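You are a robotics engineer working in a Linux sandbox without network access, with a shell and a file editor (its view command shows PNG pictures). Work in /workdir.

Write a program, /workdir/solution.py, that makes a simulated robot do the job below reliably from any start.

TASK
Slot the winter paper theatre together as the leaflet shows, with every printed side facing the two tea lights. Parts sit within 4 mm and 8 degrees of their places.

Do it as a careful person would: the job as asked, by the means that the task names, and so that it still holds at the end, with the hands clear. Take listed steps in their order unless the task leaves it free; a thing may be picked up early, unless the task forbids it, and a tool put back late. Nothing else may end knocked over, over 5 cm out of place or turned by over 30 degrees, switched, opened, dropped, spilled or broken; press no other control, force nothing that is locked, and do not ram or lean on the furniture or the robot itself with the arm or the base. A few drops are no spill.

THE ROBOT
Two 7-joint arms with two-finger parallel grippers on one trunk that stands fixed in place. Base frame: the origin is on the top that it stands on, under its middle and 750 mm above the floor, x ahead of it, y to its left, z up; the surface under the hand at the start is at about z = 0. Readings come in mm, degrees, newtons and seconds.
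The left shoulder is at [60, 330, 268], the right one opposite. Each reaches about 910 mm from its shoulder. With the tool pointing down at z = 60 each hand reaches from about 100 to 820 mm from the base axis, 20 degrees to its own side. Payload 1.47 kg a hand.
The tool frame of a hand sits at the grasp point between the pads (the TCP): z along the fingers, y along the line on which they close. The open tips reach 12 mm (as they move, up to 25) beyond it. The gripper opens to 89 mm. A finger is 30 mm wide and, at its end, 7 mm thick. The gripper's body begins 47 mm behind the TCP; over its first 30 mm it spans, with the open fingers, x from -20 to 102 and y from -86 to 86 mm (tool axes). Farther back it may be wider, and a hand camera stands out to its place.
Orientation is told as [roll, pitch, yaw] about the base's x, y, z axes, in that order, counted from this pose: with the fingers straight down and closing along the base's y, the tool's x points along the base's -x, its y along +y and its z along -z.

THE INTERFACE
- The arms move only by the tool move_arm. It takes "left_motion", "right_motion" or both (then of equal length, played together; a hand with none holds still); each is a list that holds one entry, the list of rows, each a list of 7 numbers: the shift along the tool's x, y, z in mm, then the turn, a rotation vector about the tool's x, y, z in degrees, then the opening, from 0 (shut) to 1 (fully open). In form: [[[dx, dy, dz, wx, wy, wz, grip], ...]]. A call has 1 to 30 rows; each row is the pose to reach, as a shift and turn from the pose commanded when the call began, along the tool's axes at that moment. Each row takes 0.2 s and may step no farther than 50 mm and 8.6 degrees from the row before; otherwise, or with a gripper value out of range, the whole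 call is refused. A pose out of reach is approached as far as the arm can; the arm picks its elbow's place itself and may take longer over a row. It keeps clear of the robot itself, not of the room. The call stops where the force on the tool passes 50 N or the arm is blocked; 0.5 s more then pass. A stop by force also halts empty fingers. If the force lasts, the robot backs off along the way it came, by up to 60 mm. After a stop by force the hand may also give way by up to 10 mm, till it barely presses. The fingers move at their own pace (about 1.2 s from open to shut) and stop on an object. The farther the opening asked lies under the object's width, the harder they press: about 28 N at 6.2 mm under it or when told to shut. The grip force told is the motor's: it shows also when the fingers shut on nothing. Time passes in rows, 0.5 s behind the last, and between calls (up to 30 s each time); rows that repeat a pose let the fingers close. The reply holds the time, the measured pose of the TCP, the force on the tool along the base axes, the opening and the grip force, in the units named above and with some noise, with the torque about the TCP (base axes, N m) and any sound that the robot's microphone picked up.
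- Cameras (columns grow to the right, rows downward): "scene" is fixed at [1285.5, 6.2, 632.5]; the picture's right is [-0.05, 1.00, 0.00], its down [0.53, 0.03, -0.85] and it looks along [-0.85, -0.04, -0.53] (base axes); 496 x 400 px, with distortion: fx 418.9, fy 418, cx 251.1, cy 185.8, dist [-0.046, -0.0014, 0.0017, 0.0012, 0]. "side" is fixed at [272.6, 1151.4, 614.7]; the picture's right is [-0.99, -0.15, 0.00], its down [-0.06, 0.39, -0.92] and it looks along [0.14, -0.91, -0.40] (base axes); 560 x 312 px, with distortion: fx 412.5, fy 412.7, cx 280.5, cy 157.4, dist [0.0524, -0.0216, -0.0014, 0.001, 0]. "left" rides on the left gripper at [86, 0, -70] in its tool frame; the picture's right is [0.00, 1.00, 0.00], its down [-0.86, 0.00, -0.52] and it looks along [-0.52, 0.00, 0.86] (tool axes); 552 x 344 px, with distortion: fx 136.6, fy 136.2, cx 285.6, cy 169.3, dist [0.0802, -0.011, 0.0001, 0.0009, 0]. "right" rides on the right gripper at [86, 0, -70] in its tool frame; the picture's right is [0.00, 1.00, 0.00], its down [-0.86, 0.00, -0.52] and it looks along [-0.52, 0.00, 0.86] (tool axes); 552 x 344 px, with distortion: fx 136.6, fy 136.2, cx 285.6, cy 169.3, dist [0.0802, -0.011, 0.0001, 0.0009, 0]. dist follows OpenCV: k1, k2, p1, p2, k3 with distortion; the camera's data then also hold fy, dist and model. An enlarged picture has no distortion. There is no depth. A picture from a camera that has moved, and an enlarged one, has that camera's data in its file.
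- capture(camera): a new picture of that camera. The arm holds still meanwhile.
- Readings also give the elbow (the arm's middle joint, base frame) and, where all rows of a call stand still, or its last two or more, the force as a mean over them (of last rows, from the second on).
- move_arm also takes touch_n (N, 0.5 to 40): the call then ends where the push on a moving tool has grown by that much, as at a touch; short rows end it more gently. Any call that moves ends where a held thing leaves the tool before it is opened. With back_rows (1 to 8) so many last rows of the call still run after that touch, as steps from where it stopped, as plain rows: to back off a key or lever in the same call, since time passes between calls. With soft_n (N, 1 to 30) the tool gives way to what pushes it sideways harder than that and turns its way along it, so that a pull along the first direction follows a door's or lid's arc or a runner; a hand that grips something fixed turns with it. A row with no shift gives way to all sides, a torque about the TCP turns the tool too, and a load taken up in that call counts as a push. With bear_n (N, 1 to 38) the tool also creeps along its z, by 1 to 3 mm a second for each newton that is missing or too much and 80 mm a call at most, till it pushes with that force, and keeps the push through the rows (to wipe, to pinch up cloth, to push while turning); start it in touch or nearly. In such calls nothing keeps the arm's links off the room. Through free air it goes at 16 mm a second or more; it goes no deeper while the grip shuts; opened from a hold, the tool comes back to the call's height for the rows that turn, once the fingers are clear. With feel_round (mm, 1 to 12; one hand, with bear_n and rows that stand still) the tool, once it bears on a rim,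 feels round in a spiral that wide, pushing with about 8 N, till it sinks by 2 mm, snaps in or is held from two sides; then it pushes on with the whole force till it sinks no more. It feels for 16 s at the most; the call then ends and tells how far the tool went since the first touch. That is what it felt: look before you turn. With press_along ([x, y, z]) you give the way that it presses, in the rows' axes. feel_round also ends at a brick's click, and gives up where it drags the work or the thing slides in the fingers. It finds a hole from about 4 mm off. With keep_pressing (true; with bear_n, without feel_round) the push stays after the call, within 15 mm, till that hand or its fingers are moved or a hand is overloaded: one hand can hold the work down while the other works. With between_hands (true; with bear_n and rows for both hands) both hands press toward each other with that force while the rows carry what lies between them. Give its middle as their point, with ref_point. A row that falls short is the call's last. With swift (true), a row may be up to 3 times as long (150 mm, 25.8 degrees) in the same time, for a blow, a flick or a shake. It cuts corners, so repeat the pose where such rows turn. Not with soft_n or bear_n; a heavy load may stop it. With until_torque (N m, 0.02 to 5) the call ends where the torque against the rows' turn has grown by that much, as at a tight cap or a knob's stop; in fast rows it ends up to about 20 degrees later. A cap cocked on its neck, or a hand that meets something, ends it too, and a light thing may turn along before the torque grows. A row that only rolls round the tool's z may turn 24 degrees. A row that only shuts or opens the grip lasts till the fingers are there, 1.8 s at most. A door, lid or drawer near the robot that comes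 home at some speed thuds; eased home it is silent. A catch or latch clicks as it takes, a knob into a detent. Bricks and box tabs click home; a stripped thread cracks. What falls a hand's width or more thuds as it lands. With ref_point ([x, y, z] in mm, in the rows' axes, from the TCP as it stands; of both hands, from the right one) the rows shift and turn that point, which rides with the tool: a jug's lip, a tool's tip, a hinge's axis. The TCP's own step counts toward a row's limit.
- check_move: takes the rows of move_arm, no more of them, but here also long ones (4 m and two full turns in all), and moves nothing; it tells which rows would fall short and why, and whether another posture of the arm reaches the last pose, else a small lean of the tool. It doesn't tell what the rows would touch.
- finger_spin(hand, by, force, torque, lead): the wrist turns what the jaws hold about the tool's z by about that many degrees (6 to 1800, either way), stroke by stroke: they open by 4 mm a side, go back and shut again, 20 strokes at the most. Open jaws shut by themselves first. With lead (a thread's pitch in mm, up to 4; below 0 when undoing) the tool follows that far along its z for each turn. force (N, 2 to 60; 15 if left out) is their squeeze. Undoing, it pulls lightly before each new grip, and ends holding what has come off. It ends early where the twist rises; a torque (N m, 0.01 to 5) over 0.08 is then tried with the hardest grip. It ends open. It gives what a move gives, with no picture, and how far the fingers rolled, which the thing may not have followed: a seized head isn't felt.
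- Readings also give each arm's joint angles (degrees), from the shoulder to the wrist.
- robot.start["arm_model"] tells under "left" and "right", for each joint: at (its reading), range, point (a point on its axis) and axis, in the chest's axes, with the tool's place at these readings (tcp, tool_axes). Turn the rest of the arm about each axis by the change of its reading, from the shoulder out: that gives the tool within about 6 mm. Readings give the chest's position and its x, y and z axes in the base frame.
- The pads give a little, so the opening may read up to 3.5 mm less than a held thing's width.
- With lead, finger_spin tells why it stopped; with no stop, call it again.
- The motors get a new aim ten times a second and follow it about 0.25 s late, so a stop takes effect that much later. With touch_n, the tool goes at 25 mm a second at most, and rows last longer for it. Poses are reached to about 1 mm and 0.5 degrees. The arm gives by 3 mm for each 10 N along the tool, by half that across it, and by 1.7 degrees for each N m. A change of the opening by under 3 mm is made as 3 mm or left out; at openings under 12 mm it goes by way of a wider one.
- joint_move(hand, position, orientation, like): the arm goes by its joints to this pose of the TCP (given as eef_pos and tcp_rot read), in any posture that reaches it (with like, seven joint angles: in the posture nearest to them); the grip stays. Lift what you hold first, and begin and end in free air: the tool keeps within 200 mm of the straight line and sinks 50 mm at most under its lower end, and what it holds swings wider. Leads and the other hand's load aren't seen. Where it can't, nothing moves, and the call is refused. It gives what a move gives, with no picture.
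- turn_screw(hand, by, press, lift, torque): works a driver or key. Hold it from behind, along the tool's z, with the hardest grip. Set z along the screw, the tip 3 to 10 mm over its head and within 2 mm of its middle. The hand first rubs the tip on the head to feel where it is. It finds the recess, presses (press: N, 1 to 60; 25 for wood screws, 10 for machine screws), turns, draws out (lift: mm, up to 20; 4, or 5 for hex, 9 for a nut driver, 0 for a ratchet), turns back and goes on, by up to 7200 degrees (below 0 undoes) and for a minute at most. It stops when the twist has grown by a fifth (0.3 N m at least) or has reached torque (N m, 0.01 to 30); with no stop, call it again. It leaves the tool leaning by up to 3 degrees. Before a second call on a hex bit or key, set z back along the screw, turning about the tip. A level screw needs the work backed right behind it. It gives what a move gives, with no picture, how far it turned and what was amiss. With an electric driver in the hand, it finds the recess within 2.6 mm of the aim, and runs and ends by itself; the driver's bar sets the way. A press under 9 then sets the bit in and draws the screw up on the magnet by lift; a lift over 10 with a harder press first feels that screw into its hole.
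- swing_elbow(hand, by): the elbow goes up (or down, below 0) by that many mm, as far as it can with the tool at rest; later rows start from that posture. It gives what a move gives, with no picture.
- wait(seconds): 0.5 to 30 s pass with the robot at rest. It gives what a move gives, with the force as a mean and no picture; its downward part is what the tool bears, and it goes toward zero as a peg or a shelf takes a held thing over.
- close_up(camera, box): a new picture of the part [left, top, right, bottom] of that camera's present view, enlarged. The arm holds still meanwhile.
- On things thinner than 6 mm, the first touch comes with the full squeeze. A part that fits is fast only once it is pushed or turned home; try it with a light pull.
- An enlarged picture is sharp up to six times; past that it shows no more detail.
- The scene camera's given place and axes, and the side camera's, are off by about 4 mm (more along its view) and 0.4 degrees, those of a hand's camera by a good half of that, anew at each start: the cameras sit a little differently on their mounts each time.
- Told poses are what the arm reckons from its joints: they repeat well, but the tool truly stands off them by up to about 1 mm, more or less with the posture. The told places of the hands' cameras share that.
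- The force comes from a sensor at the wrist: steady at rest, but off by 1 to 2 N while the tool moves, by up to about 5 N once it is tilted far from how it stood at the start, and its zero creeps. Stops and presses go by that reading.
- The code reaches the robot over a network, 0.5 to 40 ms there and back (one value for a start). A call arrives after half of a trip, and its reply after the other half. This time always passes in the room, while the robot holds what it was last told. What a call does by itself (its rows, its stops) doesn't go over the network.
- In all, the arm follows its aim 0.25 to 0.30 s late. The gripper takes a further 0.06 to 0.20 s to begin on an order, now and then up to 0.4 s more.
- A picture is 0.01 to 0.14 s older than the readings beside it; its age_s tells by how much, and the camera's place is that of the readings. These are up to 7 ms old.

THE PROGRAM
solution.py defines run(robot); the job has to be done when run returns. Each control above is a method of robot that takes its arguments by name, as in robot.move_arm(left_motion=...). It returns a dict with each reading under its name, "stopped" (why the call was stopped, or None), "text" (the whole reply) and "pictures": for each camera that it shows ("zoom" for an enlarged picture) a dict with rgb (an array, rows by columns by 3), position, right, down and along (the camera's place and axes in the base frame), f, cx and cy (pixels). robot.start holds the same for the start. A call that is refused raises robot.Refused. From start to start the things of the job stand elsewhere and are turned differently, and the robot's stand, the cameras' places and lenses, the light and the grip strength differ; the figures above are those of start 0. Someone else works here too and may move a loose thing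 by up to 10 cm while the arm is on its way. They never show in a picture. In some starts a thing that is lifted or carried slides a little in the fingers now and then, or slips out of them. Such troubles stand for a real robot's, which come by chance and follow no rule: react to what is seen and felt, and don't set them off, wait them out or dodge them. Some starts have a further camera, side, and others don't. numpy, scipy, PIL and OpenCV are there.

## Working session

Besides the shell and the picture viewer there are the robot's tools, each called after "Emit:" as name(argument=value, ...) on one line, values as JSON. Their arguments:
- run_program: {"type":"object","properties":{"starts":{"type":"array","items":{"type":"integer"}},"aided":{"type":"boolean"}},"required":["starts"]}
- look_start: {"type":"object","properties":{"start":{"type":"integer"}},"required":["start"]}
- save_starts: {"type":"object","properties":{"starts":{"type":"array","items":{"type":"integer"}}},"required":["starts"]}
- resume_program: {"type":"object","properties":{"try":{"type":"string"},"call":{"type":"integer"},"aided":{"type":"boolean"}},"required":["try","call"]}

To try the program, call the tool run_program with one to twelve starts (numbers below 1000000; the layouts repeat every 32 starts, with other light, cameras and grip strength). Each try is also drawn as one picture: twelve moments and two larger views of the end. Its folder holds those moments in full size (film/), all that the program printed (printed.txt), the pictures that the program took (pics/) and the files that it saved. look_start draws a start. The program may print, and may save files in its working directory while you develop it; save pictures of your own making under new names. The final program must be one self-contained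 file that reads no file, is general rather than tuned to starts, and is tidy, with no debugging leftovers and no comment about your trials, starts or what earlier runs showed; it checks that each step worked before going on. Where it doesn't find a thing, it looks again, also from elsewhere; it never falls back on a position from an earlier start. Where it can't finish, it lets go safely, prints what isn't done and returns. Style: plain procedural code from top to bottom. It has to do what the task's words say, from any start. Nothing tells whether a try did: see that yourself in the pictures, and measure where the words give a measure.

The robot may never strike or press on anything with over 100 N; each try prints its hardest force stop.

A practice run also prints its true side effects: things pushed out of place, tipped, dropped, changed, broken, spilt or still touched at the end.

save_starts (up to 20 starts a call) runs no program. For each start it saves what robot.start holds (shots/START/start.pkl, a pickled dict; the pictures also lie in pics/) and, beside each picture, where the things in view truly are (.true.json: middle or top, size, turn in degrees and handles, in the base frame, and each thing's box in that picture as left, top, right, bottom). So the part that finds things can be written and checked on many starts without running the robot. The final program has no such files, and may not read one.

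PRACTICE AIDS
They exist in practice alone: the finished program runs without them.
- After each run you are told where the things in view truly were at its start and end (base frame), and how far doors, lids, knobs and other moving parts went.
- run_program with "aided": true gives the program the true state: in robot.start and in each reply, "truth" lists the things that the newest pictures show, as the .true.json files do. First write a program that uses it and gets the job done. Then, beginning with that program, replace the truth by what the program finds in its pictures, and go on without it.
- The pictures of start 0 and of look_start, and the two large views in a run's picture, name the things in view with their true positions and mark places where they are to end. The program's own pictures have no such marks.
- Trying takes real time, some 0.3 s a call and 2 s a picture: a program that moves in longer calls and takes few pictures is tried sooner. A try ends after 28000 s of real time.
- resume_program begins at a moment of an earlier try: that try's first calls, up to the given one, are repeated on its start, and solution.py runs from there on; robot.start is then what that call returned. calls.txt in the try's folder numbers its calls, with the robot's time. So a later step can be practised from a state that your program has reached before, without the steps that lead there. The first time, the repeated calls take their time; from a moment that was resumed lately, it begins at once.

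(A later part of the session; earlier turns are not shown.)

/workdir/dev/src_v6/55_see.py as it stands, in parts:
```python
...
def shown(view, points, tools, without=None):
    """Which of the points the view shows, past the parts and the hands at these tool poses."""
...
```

View /tmp/m.png

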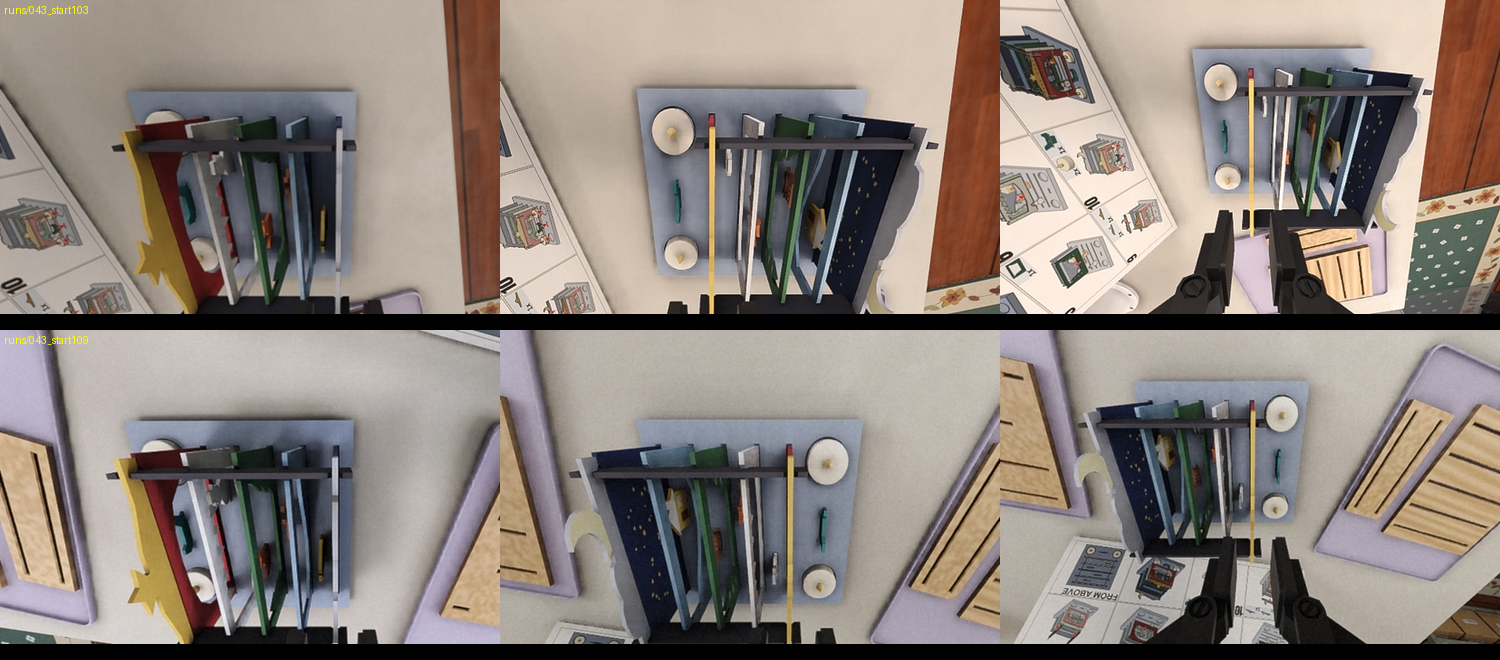

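Emit:
run_program(starts=[20,21,22,23,24,25,26,27,28,29,30,31], aided=false)

```text
start 20: the program ran to its end; ended at 1233 s after 666 calls; force stops 0; side effects: none; picture: runs/044_start20/film.png
truly, at the start (base frame, mm): theatre stage middle [442.0, -73.0, 9.0], turned 163.0 degrees; curtain panel middle [720.0, -299.0, 61.0], turned 140.0 degrees; icicle panel middle [773.0, -236.0, 61.0], turned 140.0 degrees; forest panel middle [695.0, -328.0, 61.0], turned 140.0 degrees; hill panel middle [747.0, -267.0, 61.0], turned 140.0 degrees; night sky panel middle [669.0, -358.0, 61.0], turned 140.0 degrees; card cottage middle [257.0, 105.0, 37.0], turned 137.0 degrees; card deer middle [207.0, 151.0, 34.0], turned 137.0 degrees; card fox middle [266.0, 171.0, 29.0], turned 137.0 degrees; card snowman middle [221.0, 213.0, 34.0], turned 137.0 degrees; card sleigh middle [315.0, 125.0, 23.0], turned 137.0 degrees; notched comb middle [632.0, -221.0, 20.0], turned -130.0 degrees; battery tea light middle [137.0, 206.0, 23.0], turned 127.0 degrees; notched comb middle [604.0, -197.0, 20.0], turned -130.0 degrees; battery tea light middle [227.0, 301.0, 23.0], turned -108.0 degrees; star crest middle [194.0, 88.0, 28.0], turned 137.0 degrees
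truly, at the end (base frame, mm): theatre stage middle [444.0, -76.0, 9.0], turned 163.0 degrees; curtain panel middle [454.0, -42.0, 62.0], turned 163.0 degrees; icicle panel middle [445.0, -71.0, 62.0], turned 163.0 degrees; forest panel middle [437.0, -100.0, 62.0], turned 163.0 degrees; hill panel middle [428.0, -128.0, 62.0], turned 163.0 degrees; night sky panel middle [419.0, -157.0, 62.0], turned 163.0 degrees; card cottage middle [403.0, -137.0, 38.0], turned 163.0 degrees; card deer middle [449.0, -119.0, 35.0], turned 163.0 degrees; card fox middle [413.0, -77.0, 30.0], turned 163.0 degrees; card snowman middle [488.0, -68.0, 35.0], turned 163.0 degrees; card sleigh middle [464.0, -9.0, 24.0], turned 163.0 degrees; notched comb middle [375.0, -81.0, 117.0], turned -107.0 degrees; battery tea light middle [405.0, 9.0, 30.0], turned -130.0 degrees; notched comb middle [497.0, -118.0, 117.0], turned -107.0 degrees; battery tea light middle [523.0, -28.0, 30.0], turned -45.0 degrees; star crest middle [454.0, -43.0, 143.0], turned 163.0 degrees
Slipped out of the fingers: the sleigh.
The theatre is put together.

start 21: the program ran to its end; ended at 843 s after 430 calls; force stops 0; side effects: none; picture: runs/044_start21/film.png
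truly, at the start (base frame, mm): theatre stage middle [507.0, -224.0, 9.0], turned -119.0 degrees; curtain panel middle [564.0, -565.0, 61.0], turned 94.0 degrees; icicle panel middle [647.0, -559.0, 61.0], turned 94.0 degrees; forest panel middle [527.0, -567.0, 61.0], turned 94.0 degrees; hill panel middle [607.0, -562.0, 61.0], turned 94.0 degrees; night sky panel middle [487.0, -570.0, 61.0], turned 94.0 degrees; card cottage middle [514.0, 50.0, 37.0], turned 90.0 degrees; card deer middle [514.0, 118.0, 34.0], turned 90.0 degrees; card fox middle [569.0, 88.0, 29.0], turned 90.0 degrees; card snowman middle [569.0, 150.0, 34.0], turned 90.0 degrees; card sleigh middle [569.0, 21.0, 23.0], turned 90.0 degrees; notched comb middle [559.0, -448.0, 20.0], turned -176.0 degrees; battery tea light middle [610.0, 182.0, 23.0], turned -138.0 degrees; notched comb middle [556.0, -411.0, 20.0], turned -176.0 degrees; battery tea light middle [344.0, 60.0, 18.0], turned 53.0 degrees; star crest middle [459.0, 85.0, 28.0], turned 90.0 degrees
truly, at the end (base frame, mm): theatre stage middle [533.0, -253.0, 9.0], turned -121.0 degrees; curtain panel middle [505.0, -236.0, 62.0], turned -121.0 degrees; icicle panel middle [531.0, -252.0, 62.0], turned -121.0 degrees; forest panel middle [556.0, -267.0, 62.0], turned -121.0 degrees; hill panel middle [582.0, -283.0, 62.0], turned -121.0 degrees; night sky panel middle [608.0, -298.0, 62.0], turned -121.0 degrees; card cottage middle [582.0, -308.0, 38.0], turned -121.0 degrees; card deer middle [577.0, -258.0, 35.0], turned -121.0 degrees; card fox middle [527.0, -283.0, 30.0], turned -121.0 degrees; card snowman middle [537.0, -208.0, 35.0], turned -121.0 degrees; card sleigh middle [570.0, 21.0, 23.0], turned 90.0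 degrees; notched comb middle [559.0, -448.0, 20.0], turned -176.0 degrees; battery tea light middle [611.0, 182.0, 23.0], turned -138.0 degrees; notched comb middle [556.0, -411.0, 20.0], turned -176.0 degrees; battery tea light middle [344.0, 60.0, 18.0], turned 53.0 degrees; star crest middle [460.0, 85.0, 28.0], turned 90.0 degrees
Slipped out of the fingers: the cottage.
Stopped: no hand reaches both the first comb and its place. Not yet in place: first comb, second comb, moon crest, star crest, sleigh, first tea light, second tea light.

start 22: the program ran to its end; ended at 871 s after 514 calls; force stops 0; side effects: none; picture: runs/044_start22/film.png
truly, at the start (base frame, mm): theatre stage middle [481.0, -126.0, 9.0], turned -13.0 degrees; curtain panel middle [552.0, -472.0, 61.0], turned 86.0 degrees; icicle panel middle [635.0, -478.0, 61.0], turned 86.0 degrees; forest panel middle [515.0, -469.0, 61.0], turned 86.0 degrees; hill panel middle [595.0, -475.0, 61.0], turned 86.0 degrees; night sky panel middle [475.0, -466.0, 61.0], turned 86.0 degrees; card cottage middle [512.0, 146.0, 37.0], turned 88.0 degrees; card deer middle [514.0, 214.0, 34.0], turned 88.0 degrees; card fox middle [568.0, 183.0, 29.0], turned 88.0 degrees; card snowman middle [570.0, 244.0, 34.0], turned 88.0 degrees; card sleigh middle [566.0, 115.0, 23.0], turned 88.0 degrees; notched comb middle [564.0, -355.0, 20.0], turned 176.0 degrees; battery tea light middle [610.0, 177.0, 23.0], turned -154.0 degrees; notched comb middle [566.0, -318.0, 20.0], turned 176.0 degrees; battery tea light middle [588.0, 303.0, 23.0], turned -15.0 degrees; star crest middle [458.0, 183.0, 28.0], turned 88.0 degrees
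truly, at the end (base frame, mm): theatre stage middle [478.0, -122.0, 9.0], turned -13.0 degrees; curtain panel middle [470.0, -156.0, 62.0], turned -13.0 degrees; icicle panel middle [477.0, -127.0, 62.0], turned -13.0 degrees; forest panel middle [484.0, -98.0, 62.0], turned -13.0 degrees; hill panel middle [491.0, -69.0, 62.0], turned -13.0 degrees; night sky panel middle [498.0, -39.0, 62.0], turned -13.0 degrees; card cottage middle [516.0, -59.0, 38.0], turned -14.0 degrees; card deer middle [470.0, -78.0, 35.0], turned -13.0 degrees; card fox middle [509.0, -119.0, 30.0], turned -14.0 degrees; card snowman middle [434.0, -132.0, 35.0], turned -13.0 degrees; card sleigh middle [463.0, -190.0, 24.0], turned -13.0 degrees; notched comb middle [546.0, -113.0, 117.0], turned 76.0 degrees; battery tea light middle [522.0, -204.0, 30.0], turned -127.0 degrees; notched comb middle [422.0, -82.0, 117.0], turned 76.0 degrees; battery tea light middle [402.0, -175.0, 30.0], turned -68.0 degrees; star crest middle [470.0, -156.0, 143.0], turned -14.0 degrees
The theatre is put together.

start 23: the program ran to its end; ended at 855 s after 501 calls; force stops 0; side effects: none; picture: runs/044_start23/film.png
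truly, at the start (base frame, mm): theatre stage middle [513.0, -32.0, 9.0], turned -64.0 degrees; curtain panel middle [541.0, -393.0, 61.0], turned 80.0 degrees; icicle panel middle [622.0, -408.0, 61.0], turned 80.0 degrees; forest panel middle [504.0, -387.0, 61.0], turned 80.0 degrees; hill panel middle [582.0, -401.0, 61.0], turned 80.0 degrees; night sky panel middle [464.0, -379.0, 61.0], turned 80.0 degrees; card cottage middle [514.0, 250.0, 37.0], turned 90.0 degrees; card deer middle [514.0, 318.0, 34.0], turned 90.0 degrees; card fox middle [569.0, 288.0, 29.0], turned 90.0 degrees; card snowman middle [569.0, 350.0, 34.0], turned 90.0 degrees; card sleigh middle [569.0, 221.0, 23.0], turned 90.0 degrees; notched comb middle [564.0, -279.0, 20.0], turned 170.0 degrees; battery tea light middle [665.0, 258.0, 23.0], turned -163.0 degrees; notched comb middle [571.0, -242.0, 20.0], turned 170.0 degrees; battery tea light middle [646.0, 337.0, 23.0], turned 65.0 degrees; star crest middle [459.0, 285.0, 28.0], turned 90.0 degrees
truly, at the end (base frame, mm): theatre stage middle [513.0, -30.0, 9.0], turned -65.0 degrees; curtain panel middle [481.0, -45.0, 62.0], turned -65.0 degrees; icicle panel middle [508.0, -32.0, 62.0], turned -65.0 degrees; forest panel middle [535.0, -19.0, 62.0], turned -65.0 degrees; hill panel middle [562.0, -6.0, 62.0], turned -65.0 degrees; night sky panel middle [589.0, 6.0, 62.0], turned -65.0 degrees; card cottage middle [585.0, -20.0, 38.0], turned -65.0 degrees; card deer middle [541.0, 3.0, 35.0], turned -65.0 degrees; card fox middle [534.0, -52.0, 30.0], turned -65.0 degrees; card snowman middle [477.0, -3.0, 35.0], turned -65.0 degrees; card sleigh middle [450.0, -61.0, 24.0], turned -64.0 degrees; notched comb middle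 [562.0, -77.0, 117.0], turned -155.0 degrees; battery tea light middle [476.0, -116.0, 30.0], turned -88.0 degrees; notched comb middle [507.0, 39.0, 117.0], turned -155.0 degrees; battery tea light middle [423.0, -4.0, 30.0], turned 180.0 degrees; star crest middle [481.0, -45.0, 143.0], turned -64.0 degrees
The theatre is put together.

start 24: the program ran to its end; ended at 1142 s after 641 calls; force stops 0; side effects: none; picture: runs/044_start24/film.png
truly, at the start (base frame, mm): theatre stage middle [510.0, -190.0, 9.0], turned -18.0 degrees; curtain panel middle [541.0, -585.0, 61.0], turned 81.0 degrees; icicle panel middle [622.0, -598.0, 61.0], turned 81.0 degrees; forest panel middle [504.0, -579.0, 61.0], turned 81.0 degrees; hill panel middle [583.0, -592.0, 61.0], turned 81.0 degrees; night sky panel middle [464.0, -572.0, 61.0], turned 81.0 degrees; card cottage middle [514.0, 50.0, 37.0], turned 90.0 degrees; card deer middle [514.0, 118.0, 34.0], turned 90.0 degrees; card fox middle [569.0, 88.0, 29.0], turned 90.0 degrees; card snowman middle [569.0, 150.0, 34.0], turned 90.0 degrees; card sleigh middle [569.0, 21.0, 23.0], turned 90.0 degrees; notched comb middle [562.0, -470.0, 20.0], turned 171.0 degrees; battery tea light middle [511.0, 190.0, 23.0], turned -34.0 degrees; notched comb middle [568.0, -433.0, 20.0], turned 171.0 degrees; battery tea light middle [609.0, 135.0, 23.0], turned -103.0 degrees; star crest middle [459.0, 85.0, 28.0], turned 90.0 degrees
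truly, at the end (base frame, mm): theatre stage middle [514.0, -188.0, 9.0], turned -18.0 degrees; curtain panel middle [503.0, -222.0, 62.0], turned -18.0 degrees; icicle panel middle [512.0, -193.0, 62.0], turned -18.0 degrees; forest panel middle [522.0, -165.0, 62.0], turned -18.0 degrees; hill panel middle [531.0, -136.0, 62.0], turned -18.0 degrees; night sky panel middle [541.0, -108.0, 62.0], turned -18.0 degrees; card cottage middle [557.0, -129.0, 38.0], turned -18.0 degrees; card deer middle [509.0, -145.0, 35.0], turned -18.0 degrees; card fox middle [545.0, -188.0, 30.0], turned -18.0 degrees; card snowman middle [469.0, -195.0, 35.0], turned -18.0 degrees; card sleigh middle [493.0, -255.0, 24.0], turned -18.0 degrees; notched comb middle [582.0, -185.0, 117.0], turned 72.0 degrees; battery tea light middle [433.0, -236.0, 30.0], turned -32.0 degrees; notched comb middle [461.0, -145.0, 117.0], turned -108.0 degrees; battery tea light middle [551.0, -274.0, 30.0], turned -80.0 degrees; star crest middle [503.0, -222.0, 143.0], turned -18.0 degrees
Slipped out of the fingers: the first comb.
The theatre is put together.

start 25: the program ran to its end; ended at 882 s after 520 calls; force stops 0; side effects: none; picture: runs/044_start25/film.png
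truly, at the start (base frame, mm): theatre stage middle [531.0, -204.0, 9.0], turned 149.0 degrees; curtain panel middle [545.0, -557.0, 61.0], turned 85.0 degrees; icicle panel middle [627.0, -565.0, 61.0], turned 85.0 degrees; forest panel middle [507.0, -554.0, 61.0], turned 85.0 degrees; hill panel middle [587.0, -561.0, 61.0], turned 85.0 degrees; night sky panel middle [467.0, -550.0, 61.0], turned 85.0 degrees; card cottage middle [518.0, 50.0, 37.0], turned 95.0 degrees; card deer middle [512.0, 118.0, 34.0], turned 95.0 degrees; card fox middle [570.0, 93.0, 29.0], turned 95.0 degrees; card snowman middle [564.0, 154.0, 34.0], turned 95.0 degrees; card sleigh middle [575.0, 26.0, 23.0], turned 95.0 degrees; notched comb middle [558.0, -441.0, 20.0], turned 175.0 degrees; battery tea light middle [652.0, 68.0, 23.0], turned 70.0 degrees; notched comb middle [561.0, -404.0, 20.0], turned 175.0 degrees; battery tea light middle [657.0, 153.0, 23.0], turned 38.0 degrees; star crest middle [460.0, 80.0, 28.0], turned 95.0 degrees
truly, at the end (base frame, mm): theatre stage middle [530.0, -200.0, 9.0], turned 149.0 degrees; curtain panel middle [548.0, -170.0, 62.0], turned 149.0 degrees; icicle panel middle [532.0, -195.0, 62.0], turned 149.0 degrees; forest panel middle [517.0, -221.0, 62.0], turned 149.0 degrees; hill panel middle [502.0, -247.0, 62.0], turned 149.0 degrees; night sky panel middle [486.0, -273.0, 62.0], turned 149.0 degrees; card cottage middle [476.0, -249.0, 38.0], turned 149.0 degrees; card deer middle [525.0, -243.0, 35.0], turned 149.0 degrees; card fox middle [500.0, -194.0, 30.0], turned 149.0 degrees; card snowman middle [575.0, -203.0, 35.0], turned 149.0 degrees; card sleigh middle [565.0, -139.0, 24.0], turned 149.0 degrees; notched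 comb middle [462.0, -189.0, 117.0], turned -121.0 degrees; battery tea light middle [512.0, -109.0, 30.0], turned 58.0 degrees; notched comb middle [572.0, -254.0, 117.0], turned 59.0 degrees; battery tea light middle [619.0, -172.0, 30.0], turned -113.0 degrees; star crest middle [548.0, -170.0, 143.0], turned 150.0 degrees
The theatre is put together.

start 26: the program ran to its end; ended at 1160 s after 663 calls; force stops 0; side effects: none; picture: runs/044_start26/film.png
truly, at the start (base frame, mm): theatre stage middle [495.0, -145.0, 9.0], turned -16.0 degrees; curtain panel middle [554.0, -496.0, 61.0], turned 90.0 degrees; icicle panel middle [637.0, -496.0, 61.0], turned 90.0 degrees; forest panel middle [517.0, -496.0, 61.0], turned 90.0 degrees; hill panel middle [597.0, -496.0, 61.0], turned 90.0 degrees; night sky panel middle [477.0, -496.0, 61.0], turned 90.0 degrees; card cottage middle [508.0, 135.0, 37.0], turned 89.0 degrees; card deer middle [509.0, 203.0, 34.0], turned 89.0 degrees; card fox middle [563.0, 172.0, 29.0], turned 89.0 degrees; card snowman middle [565.0, 234.0, 34.0], turned 89.0 degrees; card sleigh middle [562.0, 105.0, 23.0], turned 89.0 degrees; notched comb middle [556.0, -379.0, 20.0], turned -180.0 degrees; battery tea light middle [496.0, 303.0, 23.0], turned -47.0 degrees; notched comb middle [556.0, -342.0, 20.0], turned -180.0 degrees; battery tea light middle [616.0, 252.0, 23.0], turned 78.0 degrees; star crest middle [453.0, 171.0, 28.0], turned 89.0 degrees
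truly, at the end (base frame, mm): theatre stage middle [492.0, -143.0, 9.0], turned -16.0 degrees; curtain panel middle [482.0, -177.0, 62.0], turned -16.0 degrees; icicle panel middle [490.0, -148.0, 62.0], turned -16.0 degrees; forest panel middle [499.0, -119.0, 62.0], turned -16.0 degrees; hill panel middle [507.0, -90.0, 62.0], turned -16.0 degrees; night sky panel middle [516.0, -62.0, 62.0], turned -16.0 degrees; card cottage middle [532.0, -82.0, 38.0], turned -16.0 degrees; card deer middle [486.0, -100.0, 35.0], turned -16.0 degrees; card fox middle [523.0, -141.0, 30.0], turned -16.0 degrees; card snowman middle [448.0, -151.0, 35.0], turned -16.0 degrees; card sleigh middle [473.0, -210.0, 24.0], turned -16.0 degrees; notched comb middle [560.0, -137.0, 117.0], turned -106.0 degrees; battery tea light middle [413.0, -193.0, 30.0], turned -43.0 degrees; notched comb middle [437.0, -101.0, 117.0], turned 74.0 degrees; battery tea light middle [532.0, -227.0, 30.0], turned 122.0 degrees; star crest middle [481.0, -176.0, 143.0], turned -16.0 degrees
Slipped out of the fingers: the deer.
Slipped out of the fingers: the second comb.
The theatre is put together.

start 27: the program ran to its end; ended at 1232 s after 679 calls; force stops 0; side effects: none; picture: runs/044_start27/film.png
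truly, at the start (base frame, mm): theatre stage middle [518.0, -8.0, 9.0], turned -103.0 degrees; curtain panel middle [562.0, -331.0, 61.0], turned 87.0 degrees; icicle panel middle [644.0, -336.0, 61.0], turned 87.0 degrees; forest panel middle [524.0, -329.0, 61.0], turned 87.0 degrees; hill panel middle [604.0, -334.0, 61.0], turned 87.0 degrees; night sky panel middle [485.0, -327.0, 61.0], turned 87.0 degrees; card cottage middle [500.0, 239.0, 37.0], turned 90.0 degrees; card deer middle [501.0, 307.0, 34.0], turned 90.0 degrees; card fox middle [555.0, 277.0, 29.0], turned 90.0 degrees; card snowman middle [556.0, 338.0, 34.0], turned 90.0 degrees; card sleigh middle [555.0, 209.0, 23.0], turned 90.0 degrees; notched comb middle [571.0, -215.0, 20.0], turned 177.0 degrees; battery tea light middle [617.0, 262.0, 23.0], turned -142.0 degrees; notched comb middle [573.0, -178.0, 20.0], turned 177.0 degrees; battery tea light middle [536.0, 398.0, 23.0], turned 132.0 degrees; star crest middle [445.0, 274.0, 28.0], turned 90.0 degrees
truly, at the end (base frame, mm): theatre stage middle [522.0, -16.0, 9.0], turned -93.0 degrees; curtain panel middle [487.0, -14.0, 62.0], turned -93.0 degrees; icicle panel middle [516.0, -16.0, 62.0], turned -93.0 degrees; forest panel middle [547.0, -18.0, 62.0], turned -93.0 degrees; hill panel middle [577.0, -20.0, 62.0], turned -93.0 degrees; night sky panel middle [606.0, -22.0, 62.0], turned -93.0 degrees; card cottage middle [590.0, -43.0, 38.0], turned -93.0 degrees; card deer middle [563.0, -1.0, 35.0], turned -93.0 degrees; card fox middle [530.0, -46.0, 30.0], turned -93.0 degrees; card snowman middle [504.0, 25.0, 35.0], turned -94.0 degrees; card sleigh middle [452.0, -13.0, 24.0], turned -93.0 degrees; notched comb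 middle [543.0, -82.0, 117.0], turned 177.0 degrees; battery tea light middle [534.0, 33.0, 133.0], turned 125.0 degrees; notched comb middle [550.0, 46.0, 117.0], turned 176.0 degrees; battery tea light middle [455.0, 50.0, 30.0], turned -120.0 degrees; star crest middle [487.0, -14.0, 143.0], turned -93.0 degrees
Slipped out of the fingers: the second tea light.
Stopped: the second tea light cannot be found. Not yet in place: second tea light.

start 28: the program ran to its end; ended at 1312 s after 715 calls; force stops 0; side effects: none; picture: runs/044_start28/film.png
truly, at the start (base frame, mm): theatre stage middle [411.0, -62.0, 9.0], turned 42.0 degrees; curtain panel middle [733.0, -317.0, 61.0], turned 125.0 degrees; icicle panel middle [800.0, -270.0, 61.0], turned 125.0 degrees; forest panel middle [702.0, -338.0, 61.0], turned 125.0 degrees; hill panel middle [767.0, -293.0, 61.0], turned 125.0 degrees; night sky panel middle [669.0, -361.0, 61.0], turned 125.0 degrees; card cottage middle [236.0, 115.0, 37.0], turned 130.0 degrees; card deer middle [193.0, 167.0, 34.0], turned 130.0 degrees; card fox middle [254.0, 180.0, 29.0], turned 130.0 degrees; card snowman middle [214.0, 227.0, 34.0], turned 130.0 degrees; card sleigh middle [297.0, 128.0, 23.0], turned 130.0 degrees; notched comb middle [668.0, -219.0, 20.0], turned -145.0 degrees; battery tea light middle [265.0, 237.0, 23.0], turned 51.0 degrees; notched comb middle [647.0, -189.0, 20.0], turned -145.0 degrees; battery tea light middle [232.0, 316.0, 23.0], turned 114.0 degrees; star crest middle [171.0, 107.0, 28.0], turned 130.0 degrees
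truly, at the end (base frame, mm): theatre stage middle [409.0, -60.0, 9.0], turned 42.0 degrees; curtain panel middle [432.0, -86.0, 62.0], turned 42.0 degrees; icicle panel middle [412.0, -64.0, 62.0], turned 42.0 degrees; forest panel middle [392.0, -41.0, 62.0], turned 42.0 degrees; hill panel middle [372.0, -19.0, 62.0], turned 42.0 degrees; night sky panel middle [352.0, 4.0, 62.0], turned 42.0 degrees; card cottage middle [378.0, 7.0, 38.0], turned 42.0 degrees; card deer middle [369.0, -42.0, 35.0], turned 42.0 degrees; card fox middle [424.0, -33.0, 30.0], turned 42.0 degrees; card snowman middle [392.0, -101.0, 35.0], turned 42.0 degrees; card sleigh middle [456.0, -111.0, 24.0], turned 42.0 degrees; notched comb middle [439.0, 1.0, 117.0], turned 132.0 degrees; battery tea light middle [408.0, -153.0, 30.0], turned 32.0 degrees; notched comb middle [344.0, -84.0, 117.0], turned -48.0 degrees; battery tea light middle [501.0, -71.0, 30.0], turned 113.0 degrees; star crest middle [432.0, -86.0, 143.0], turned 42.0 degrees
Slipped out of the fingers: the star crest.
The theatre is put together.

start 29: the program ran to its end; ended at 938 s after 530 calls; force stops 0; side effects: none; picture: runs/044_start29/film.png
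truly, at the start (base frame, mm): theatre stage middle [449.0, -69.0, 9.0], turned 131.0 degrees; curtain panel middle [751.0, -300.0, 61.0], turned 132.0 degrees; icicle panel middle [811.0, -244.0, 61.0], turned 132.0 degrees; forest panel middle [723.0, -325.0, 61.0], turned 132.0 degrees; hill panel middle [782.0, -271.0, 61.0], turned 132.0 degrees; night sky panel middle [693.0, -352.0, 61.0], turned 132.0 degrees; card cottage middle [257.0, 116.0, 37.0], turned 135.0 degrees; card deer middle [209.0, 164.0, 34.0], turned 135.0 degrees; card fox middle [269.0, 182.0, 29.0], turned 135.0 degrees; card snowman middle [226.0, 226.0, 34.0], turned 135.0 degrees; card sleigh middle [317.0, 134.0, 23.0], turned 135.0 degrees; notched comb middle [673.0, -212.0, 20.0], turned -138.0 degrees; battery tea light middle [252.0, 272.0, 23.0], turned 123.0 degrees; notched comb middle [648.0, -185.0, 20.0], turned -138.0 degrees; battery tea light middle [45.0, 79.0, 18.0], turned 132.0 degrees; star crest middle [194.0, 102.0, 28.0], turned 135.0 degrees
truly, at the end (base frame, mm): theatre stage middle [448.0, -67.0, 9.0], turned 131.0 degrees; curtain panel middle [475.0, -44.0, 62.0], turned 131.0 degrees; icicle panel middle [452.0, -64.0, 62.0], turned 131.0 degrees; forest panel middle [430.0, -83.0, 62.0], turned 131.0 degrees; hill panel middle [407.0, -103.0, 62.0], turned 131.0 degrees; night sky panel middle [384.0, -122.0, 62.0], turned 131.0 degrees; card cottage middle [381.0, -96.0, 38.0], turned 131.0 degrees; card deer middle [430.0, -106.0, 35.0], turned 131.0 degrees; card fox middle [422.0, -51.0, 30.0], turned 131.0 degrees; card snowman middle [490.0, -84.0, 35.0], turned 131.0 degrees; card sleigh middle [501.0, -20.0, 24.0], turned 130.0 degrees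; notched comb middle [388.0, -35.0, 117.0], turned -139.0 degrees; battery tea light middle [541.0, -68.0, 30.0], turned -167.0 degrees; notched comb middle [472.0, -132.0, 117.0], turned -139.0 degrees; battery tea light middle [300.0, 240.0, 23.0], turned 132.0 degrees; star crest middle [475.0, -44.0, 143.0], turned 131.0 degrees
Stopped: the way to the stage is not clear. Not yet in place: second tea light.

start 30: the program ran to its end; ended at 1056 s after 613 calls; force stops 0; side effects: none; picture: runs/044_start30/film.png
truly, at the start (base frame, mm): theatre stage middle [501.0, -230.0, 9.0], turned 153.0 degrees; curtain panel middle [561.0, -577.0, 61.0], turned 98.0 degrees; icicle panel middle [643.0, -565.0, 61.0], turned 98.0 degrees; forest panel middle [524.0, -582.0, 61.0], turned 98.0 degrees; hill panel middle [603.0, -571.0, 61.0], turned 98.0 degrees; night sky panel middle [484.0, -588.0, 61.0], turned 98.0 degrees; card cottage middle [514.0, 50.0, 37.0], turned 90.0 degrees; card deer middle [514.0, 118.0, 34.0], turned 90.0 degrees; card fox middle [569.0, 88.0, 29.0], turned 90.0 degrees; card snowman middle [569.0, 150.0, 34.0], turned 90.0 degrees; card sleigh middle [569.0, 21.0, 23.0], turned 90.0 degrees; notched comb middle [547.0, -461.0, 20.0], turned -172.0 degrees; battery tea light middle [667.0, 198.0, 23.0], turned -161.0 degrees; notched comb middle [542.0, -424.0, 20.0], turned -172.0 degrees; battery tea light middle [629.0, 122.0, 23.0], turned -22.0 degrees; star crest middle [459.0, 85.0, 28.0], turned 90.0 degrees
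truly, at the end (base frame, mm): theatre stage middle [504.0, -228.0, 9.0], turned 152.0 degrees; curtain panel middle [520.0, -197.0, 62.0], turned 152.0 degrees; icicle panel middle [506.0, -224.0, 62.0], turned 152.0 degrees; forest panel middle [492.0, -250.0, 62.0], turned 152.0 degrees; hill panel middle [478.0, -277.0, 62.0], turned 152.0 degrees; night sky panel middle [464.0, -304.0, 62.0], turned 152.0 degrees; card cottage middle [452.0, -280.0, 38.0], turned 152.0 degrees; card deer middle [501.0, -272.0, 35.0], turned 152.0 degrees; card fox middle [473.0, -223.0, 30.0], turned 152.0 degrees; card snowman middle [548.0, -230.0, 35.0], turned 152.0 degrees; card sleigh middle [536.0, -166.0, 24.0], turned 153.0 degrees; notched comb middle [436.0, -220.0, 117.0], turned -118.0 degrees; battery tea light middle [591.0, -195.0, 30.0], turned -148.0 degrees; notched comb middle [549.0, -281.0, 117.0], turned -118.0 degrees; battery tea light middle [482.0, -137.0, 30.0], turned 130.0 degrees; star crest middle [521.0, -198.0, 143.0], turned 152.0 degrees
The theatre is put together.

start 31: the program ran to its end; ended at 1044 s after 588 calls; force stops 0; side effects: none; picture: runs/044_start31/film.png
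truly, at the start (base frame, mm): theatre stage middle [578.0, -176.0, 9.0], turned 86.0 degrees; curtain panel middle [563.0, -567.0, 61.0], turned 88.0 degrees; icicle panel middle [646.0, -569.0, 61.0], turned 88.0 degrees; forest panel middle [526.0, -566.0, 61.0], turned 88.0 degrees; hill panel middle [606.0, -568.0, 61.0], turned 88.0 degrees; night sky panel middle [486.0, -565.0, 61.0], turned 88.0 degrees; card cottage middle [504.0, 44.0, 37.0], turned 95.0 degrees; card deer middle [498.0, 112.0, 34.0], turned 95.0 degrees; card fox middle [556.0, 87.0, 29.0], turned 95.0 degrees; card snowman middle [550.0, 149.0, 34.0], turned 95.0 degrees; card sleigh middle [561.0, 20.0, 23.0], turned 95.0 degrees; notched comb middle [569.0, -450.0, 20.0], turned 178.0 degrees; battery tea light middle [644.0, 45.0, 23.0], turned -82.0 degrees; notched comb middle [570.0, -413.0, 20.0], turned 178.0 degrees; battery tea light middle [638.0, 198.0, 23.0], turned 59.0 degrees; star crest middle [446.0, 74.0, 28.0], turned 95.0 degrees
truly, at the end (base frame, mm): theatre stage middle [492.0, -172.0, 9.0], turned 86.0 degrees; curtain panel middle [527.0, -175.0, 62.0], turned 86.0 degrees; icicle panel middle [497.0, -173.0, 62.0], turned 86.0 degrees; forest panel middle [467.0, -171.0, 62.0], turned 86.0 degrees; hill panel middle [437.0, -169.0, 62.0], turned 86.0 degrees; night sky panel middle [407.0, -166.0, 62.0], turned 86.0 degrees; card cottage middle [423.0, -146.0, 38.0], turned 86.0 degrees; card deer middle [450.0, -188.0, 35.0], turned 86.0 degrees; card fox middle [484.0, -142.0, 30.0], turned 86.0 degrees; card snowman middle [509.0, -213.0, 35.0], turned 86.0 degrees; card sleigh middle [561.0, -176.0, 24.0], turned 86.0 degrees; notched comb middle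 [471.0, -107.0, 117.0], turned 176.0 degrees; battery tea light middle [557.0, -239.0, 30.0], turned 107.0 degrees; notched comb middle [462.0, -234.0, 117.0], turned 176.0 degrees; battery tea light middle [565.0, -115.0, 30.0], turned 167.0 degrees; star crest middle [526.0, -175.0, 143.0], turned 86.0 degrees
Slipped out of the fingers: the cottage.
The theatre is put together.
```

```bash
cd /workdir
for s in 21 27 29; do echo == $s; cat runs/044_start$s/printed.txt; done; tail -25 runs/044_start29/calls.txt | cut -c1-260; cat dev/debug.py
```

```text
== 21
Slipped out of the fingers: the cottage.
Stopped: no hand reaches both the first comb and its place. Not yet in place: first comb, second comb, moon crest, star crest, sleigh, first tea light, second tea light.
== 27
Slipped out of the fingers: the second tea light.
Stopped: the second tea light cannot be found. Not yet in place: second tea light.
== 29
Stopped: the way to the stage is not clear. Not yet in place: second tea light.
506 896.4 s joint_move
507 898.3 s joint_move
508 900.1 s joint_move
509 901.1 s joint_move
510 902.4 s wait
511 902.4 s close_up
512 904.4 s move_arm
513 904.4 s close_up
514 905.9 s move_arm
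515 908.9 s move_arm
516 910.4 s move_arm
517 911.9 s move_arm
518 913.2 s move_arm
519 915.8 s wait
520 918.2 s wait
521 920.7 s wait
522 922.1 s joint_move
523 923.5 s joint_move
524 924.8 s wait
525 929.1 s move_arm
526 930.6 s move_arm
527 932.3 s move_arm
528 934.3 s move_arm
529 936.4 s joint_move
530 937.7 s wait


import pickle as _pk, time as _time
np.set_printoptions(precision=2, suppress=True, linewidth=200)
_OFF = {"deer": np.array([-2, 0, 0]), "fox": np.array([3.3, 0, 0]), "sleigh": np.array([1.3, 0, 0])}
_N = [0]; _call = call; _CALLS = [0]; _TRUTH = {}
_NAMES = {"cottage": "cottage", "deer": "deer", "fox": "fox", "snowman": "snowman", "sleigh": "sleigh", "night sky": "night sky", "hill": "hill", "forest": "forest", "icicles": "icicle", "curtain": "curtain", "first comb": "comb", "second comb": "comb", "moon crest": "moon", "star crest": "star", "first tea light": "light", "second tea light": "light"}
def call(control, **a):
    _CALLS[0] += 1
    r = _call(control, **a)
    if r.get("stopped") and "as much as was asked" not in str(r["stopped"]): print("   STOP", control, r["stopped"])
    if r.get("sound") or "sound" in r.get("text", ""): print("   SOUND", [l for l in r["text"].splitlines() if "sound" in l])
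    if "truth" in r: _TRUTH["last"] = r["truth"]
    return r
def draw(view, frame, edges, tag=""):
    im = np.clip(view["rgb"], 0, 255).astype(np.uint8).copy()
    for u, v in zip(*project(view, at(frame, edges[:, 0]))):
        if abs(u) < 3000 and abs(v) < 3000: cv2.circle(im, (int(round(u * 8)), int(round(v * 8))), 5, (255, 0, 0), -1, cv2.LINE_AA, 3)
    cv2.imwrite(f"fit{_CALLS[0]:04d}{tag}.jpg", im[..., ::-1])
def tell(hand, name, tag):
    if "truth" not in state["robot"].start and not _TRUTH: return
    F = part_pose(name); h = 35 if name in LIGHTS else CARDS[name]["height"]; c = at(F, [0, 0, h / 2])
    view = look("scene", at(F, grid([-90, 90], [-90, 90], [-20, h + 30])))
    if tag in ("near", "stuck", "lifted"): keep(f"{name}_scene_{tag}", view, hand=hand, name=name)
    L = [t for t in _TRUTH.get("last", []) if _NAMES[name] in t["name"]]
    if not L: print("   [", tag, "not in truth ] w", grip_width(hand), "call", _CALLS[0]); return
    t = min(L, key=lambda t: norm(t["centre"] - c))
    print("   [", tag, at(inv(F), t["centre"]).round(1) - [0, 0, h / 2] - _OFF.get(name, 0), "yaw", round((t["yaw"] - yaw_of(F) + 180) % 360 - 180), "tilt", t["tilt"], "] w", grip_width(hand), "call", _CALLS[0])
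def checkpoint(name):
    print("==", name, "call", _CALLS[0], "t", state["reading"]["clock"])
    _pk.dump({k: v for k, v in state.items() if k not in ("robot", "reading")} | {"cameras": {k: {**v, "rgb": v["rgb"].astype(np.uint8)[..., :1] * 0} for k, v in state["cameras"].items()}}, open(f"state_{name.replace(' ', '_')}.pkl", "wb"))

def _stage_truth():
    look("scene", at(state["poses"]["stage"], grid([-110, 110], [-110, 110], [0, 170])))
    T = _TRUTH.get("last", []); s = [t for t in T if "stage" in t["name"]]
    if not s: return {}
    F = pose(*s[0]["centre"][:2], 0, yaw_of(state["poses"]["stage"])); out = {}
    for n in PARTS:
        if state["parts"].get(n, ("",))[0] in ("stage",) + HANDS:
            c = at(PARTS[n]["on_stage"], [0, 0, (35 if n in LIGHTS else CARDS[n]["height"]) / 2]); L = [t for t in T if _NAMES[n] in t["name"]]
            if L:
                t = min(L, key=lambda t: norm(at(inv(F), t["centre"]) - c)); out[n] = (at(inv(F), t["centre"]) - c - _OFF.get(n, 0), t["tilt"], (t["yaw"] - s[0]["yaw"] + 180) % 360 - 180)
    return out
def leans():
    if not _TRUTH: return
    print("   leans", " ".join(f"{n.replace(' ', '')[:6]}:{d[1]:.1f}/{t}" for n, (d, t, _) in _stage_truth().items() if n in list(PARTS)[4:13]))
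def finale():
    if not _TRUTH: return
    T = _stage_truth(); bad = {n: (d.round(1).tolist(), t, y) for n, (d, t, y) in T.items() if n != "moon crest" and (norm(d) > 2.5 or t > 3 or (n in CARDS and n not in COMBS and abs(y) > 3))}
    print("FINALE t", state["reading"]["clock"], "calls", _CALLS[0], "seen", len(T), "worst", round(max([norm(d) for d, _, _ in T.values()], default=0), 1), "odd", bad, _FAILS,)
_PICS = []
def keep(tag, view, **more):
    _pk.dump(dict(tag=tag, view={**view, "rgb": cv2.imencode(".png", view["rgb"].astype(np.uint8))[1]}, state={k: state[k] for k in ("poses", "parts", "openings", "corrections")}, reading={k: v for k, v in state["reading"].items() if k not in ("pictures", "truth")}, truth=_TRUTH.get("last"), **more), open(f"v{_CALLS[0]:04d}_{tag.replace(' ', '_')}.pkl", "wb"))
def own(hand, name, tag):
    F = part_pose(name); w = 22 if name in LIGHTS else CARDS[name]["width"] / 2; h = 35 if name in LIGHTS else CARDS[name]["height"]
    keep(f"{name}_{tag}", look(hand, at(F, grid([-w - 8, w + 8], [-10, 10], [-10, h]))), hand=hand, name=name)
_measure = measure
def measure(view, thing, reach):
    keep("m_" + thing, view); return _measure(view, thing, reach)

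_FAILS = []
def soft_install(name):
    try: install(name)
    except Unfinished as e:
        print("UNFINISHED", e); _FAILS.append(str(e)); let_go()
        if state["parts"][name][0] == name or "cannot be found" in str(e) and name in str(e): return
        if "no hand" not in str(e): raise
def overlay(v, name, F, im=None, size=330):
    im = (v["rgb"] if im is None else im); c = at(F, [0, 0, CARDS[name]["height"] / 2]); u, w = [float(a[0]) for a in project(v, c[None])]
    r = (max(CARDS[name]["width"], CARDS[name]["height"]) * .62 + 15) * v["f"] / at(inv(v["pose"]), c)[2]; s = size / 2 / r
    M = np.array([[s, 0, size / 2 - u * s], [0, s, size / 2 - w * s]]); out = cv2.warpAffine(np.clip(im, 0, 255).astype(np.uint8), M, (size, size), flags=cv2.INTER_CUBIC)
    for C in SHAPES[name]:
        P = np.c_[project(v, at(F, np.insert(C, 1, 0, 1)))]; cv2.polylines(out, [np.int32((P @ M[:, :2].T + M[:, 2]) * 8)], True, (255, 0, 255) if facing(v, F[None])[0] > 0 else (0, 255, 0), 1, cv2.LINE_AA, 3)
    return out
def show(sightings, name, F, tag, **more):
    if name in CARDS: cv2.imwrite(f"s{_CALLS[0]:04d}_{tag}_{name.replace(' ', '_')}.jpg", np.vstack([np.hstack([overlay(v, name, F, im(v)) for v in sightings]) for im in (lambda v: None, lambda v: 255 * v["map"][..., [0, 0, 0]])])[..., ::-1])
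    _pk.dump(dict(name=name, frame=F, **more, views=[{k: (cv2.imencode(".png", x.astype(np.uint8))[1] if k == "rgb" else x.astype(np.float16) if k in ("map", "tones") else x) for k, x in v.items()} for v in sightings], state={k: state[k] for k in ("poses", "parts", "openings", "corrections")}, reading={k: v for k, v in state["reading"].items() if k not in ("pictures", "truth")}, truth=_TRUTH.get("last")), open(f"s{_CALLS[0]:04d}_{tag}_{name.replace(' ', '_')}.pkl", "wb"))
_print = print; _LOG = open("log.txt", "w"); _T0 = _time.time()
def print(*a, **k):
    _print(f"{_CALLS[0]:4d}", *a, **k, file=_LOG, flush=True)
    if a and str(a[0]).startswith(("The ", "Slipped", "Stopped", "UNFIN", "FINALE")): _print(*a)
```

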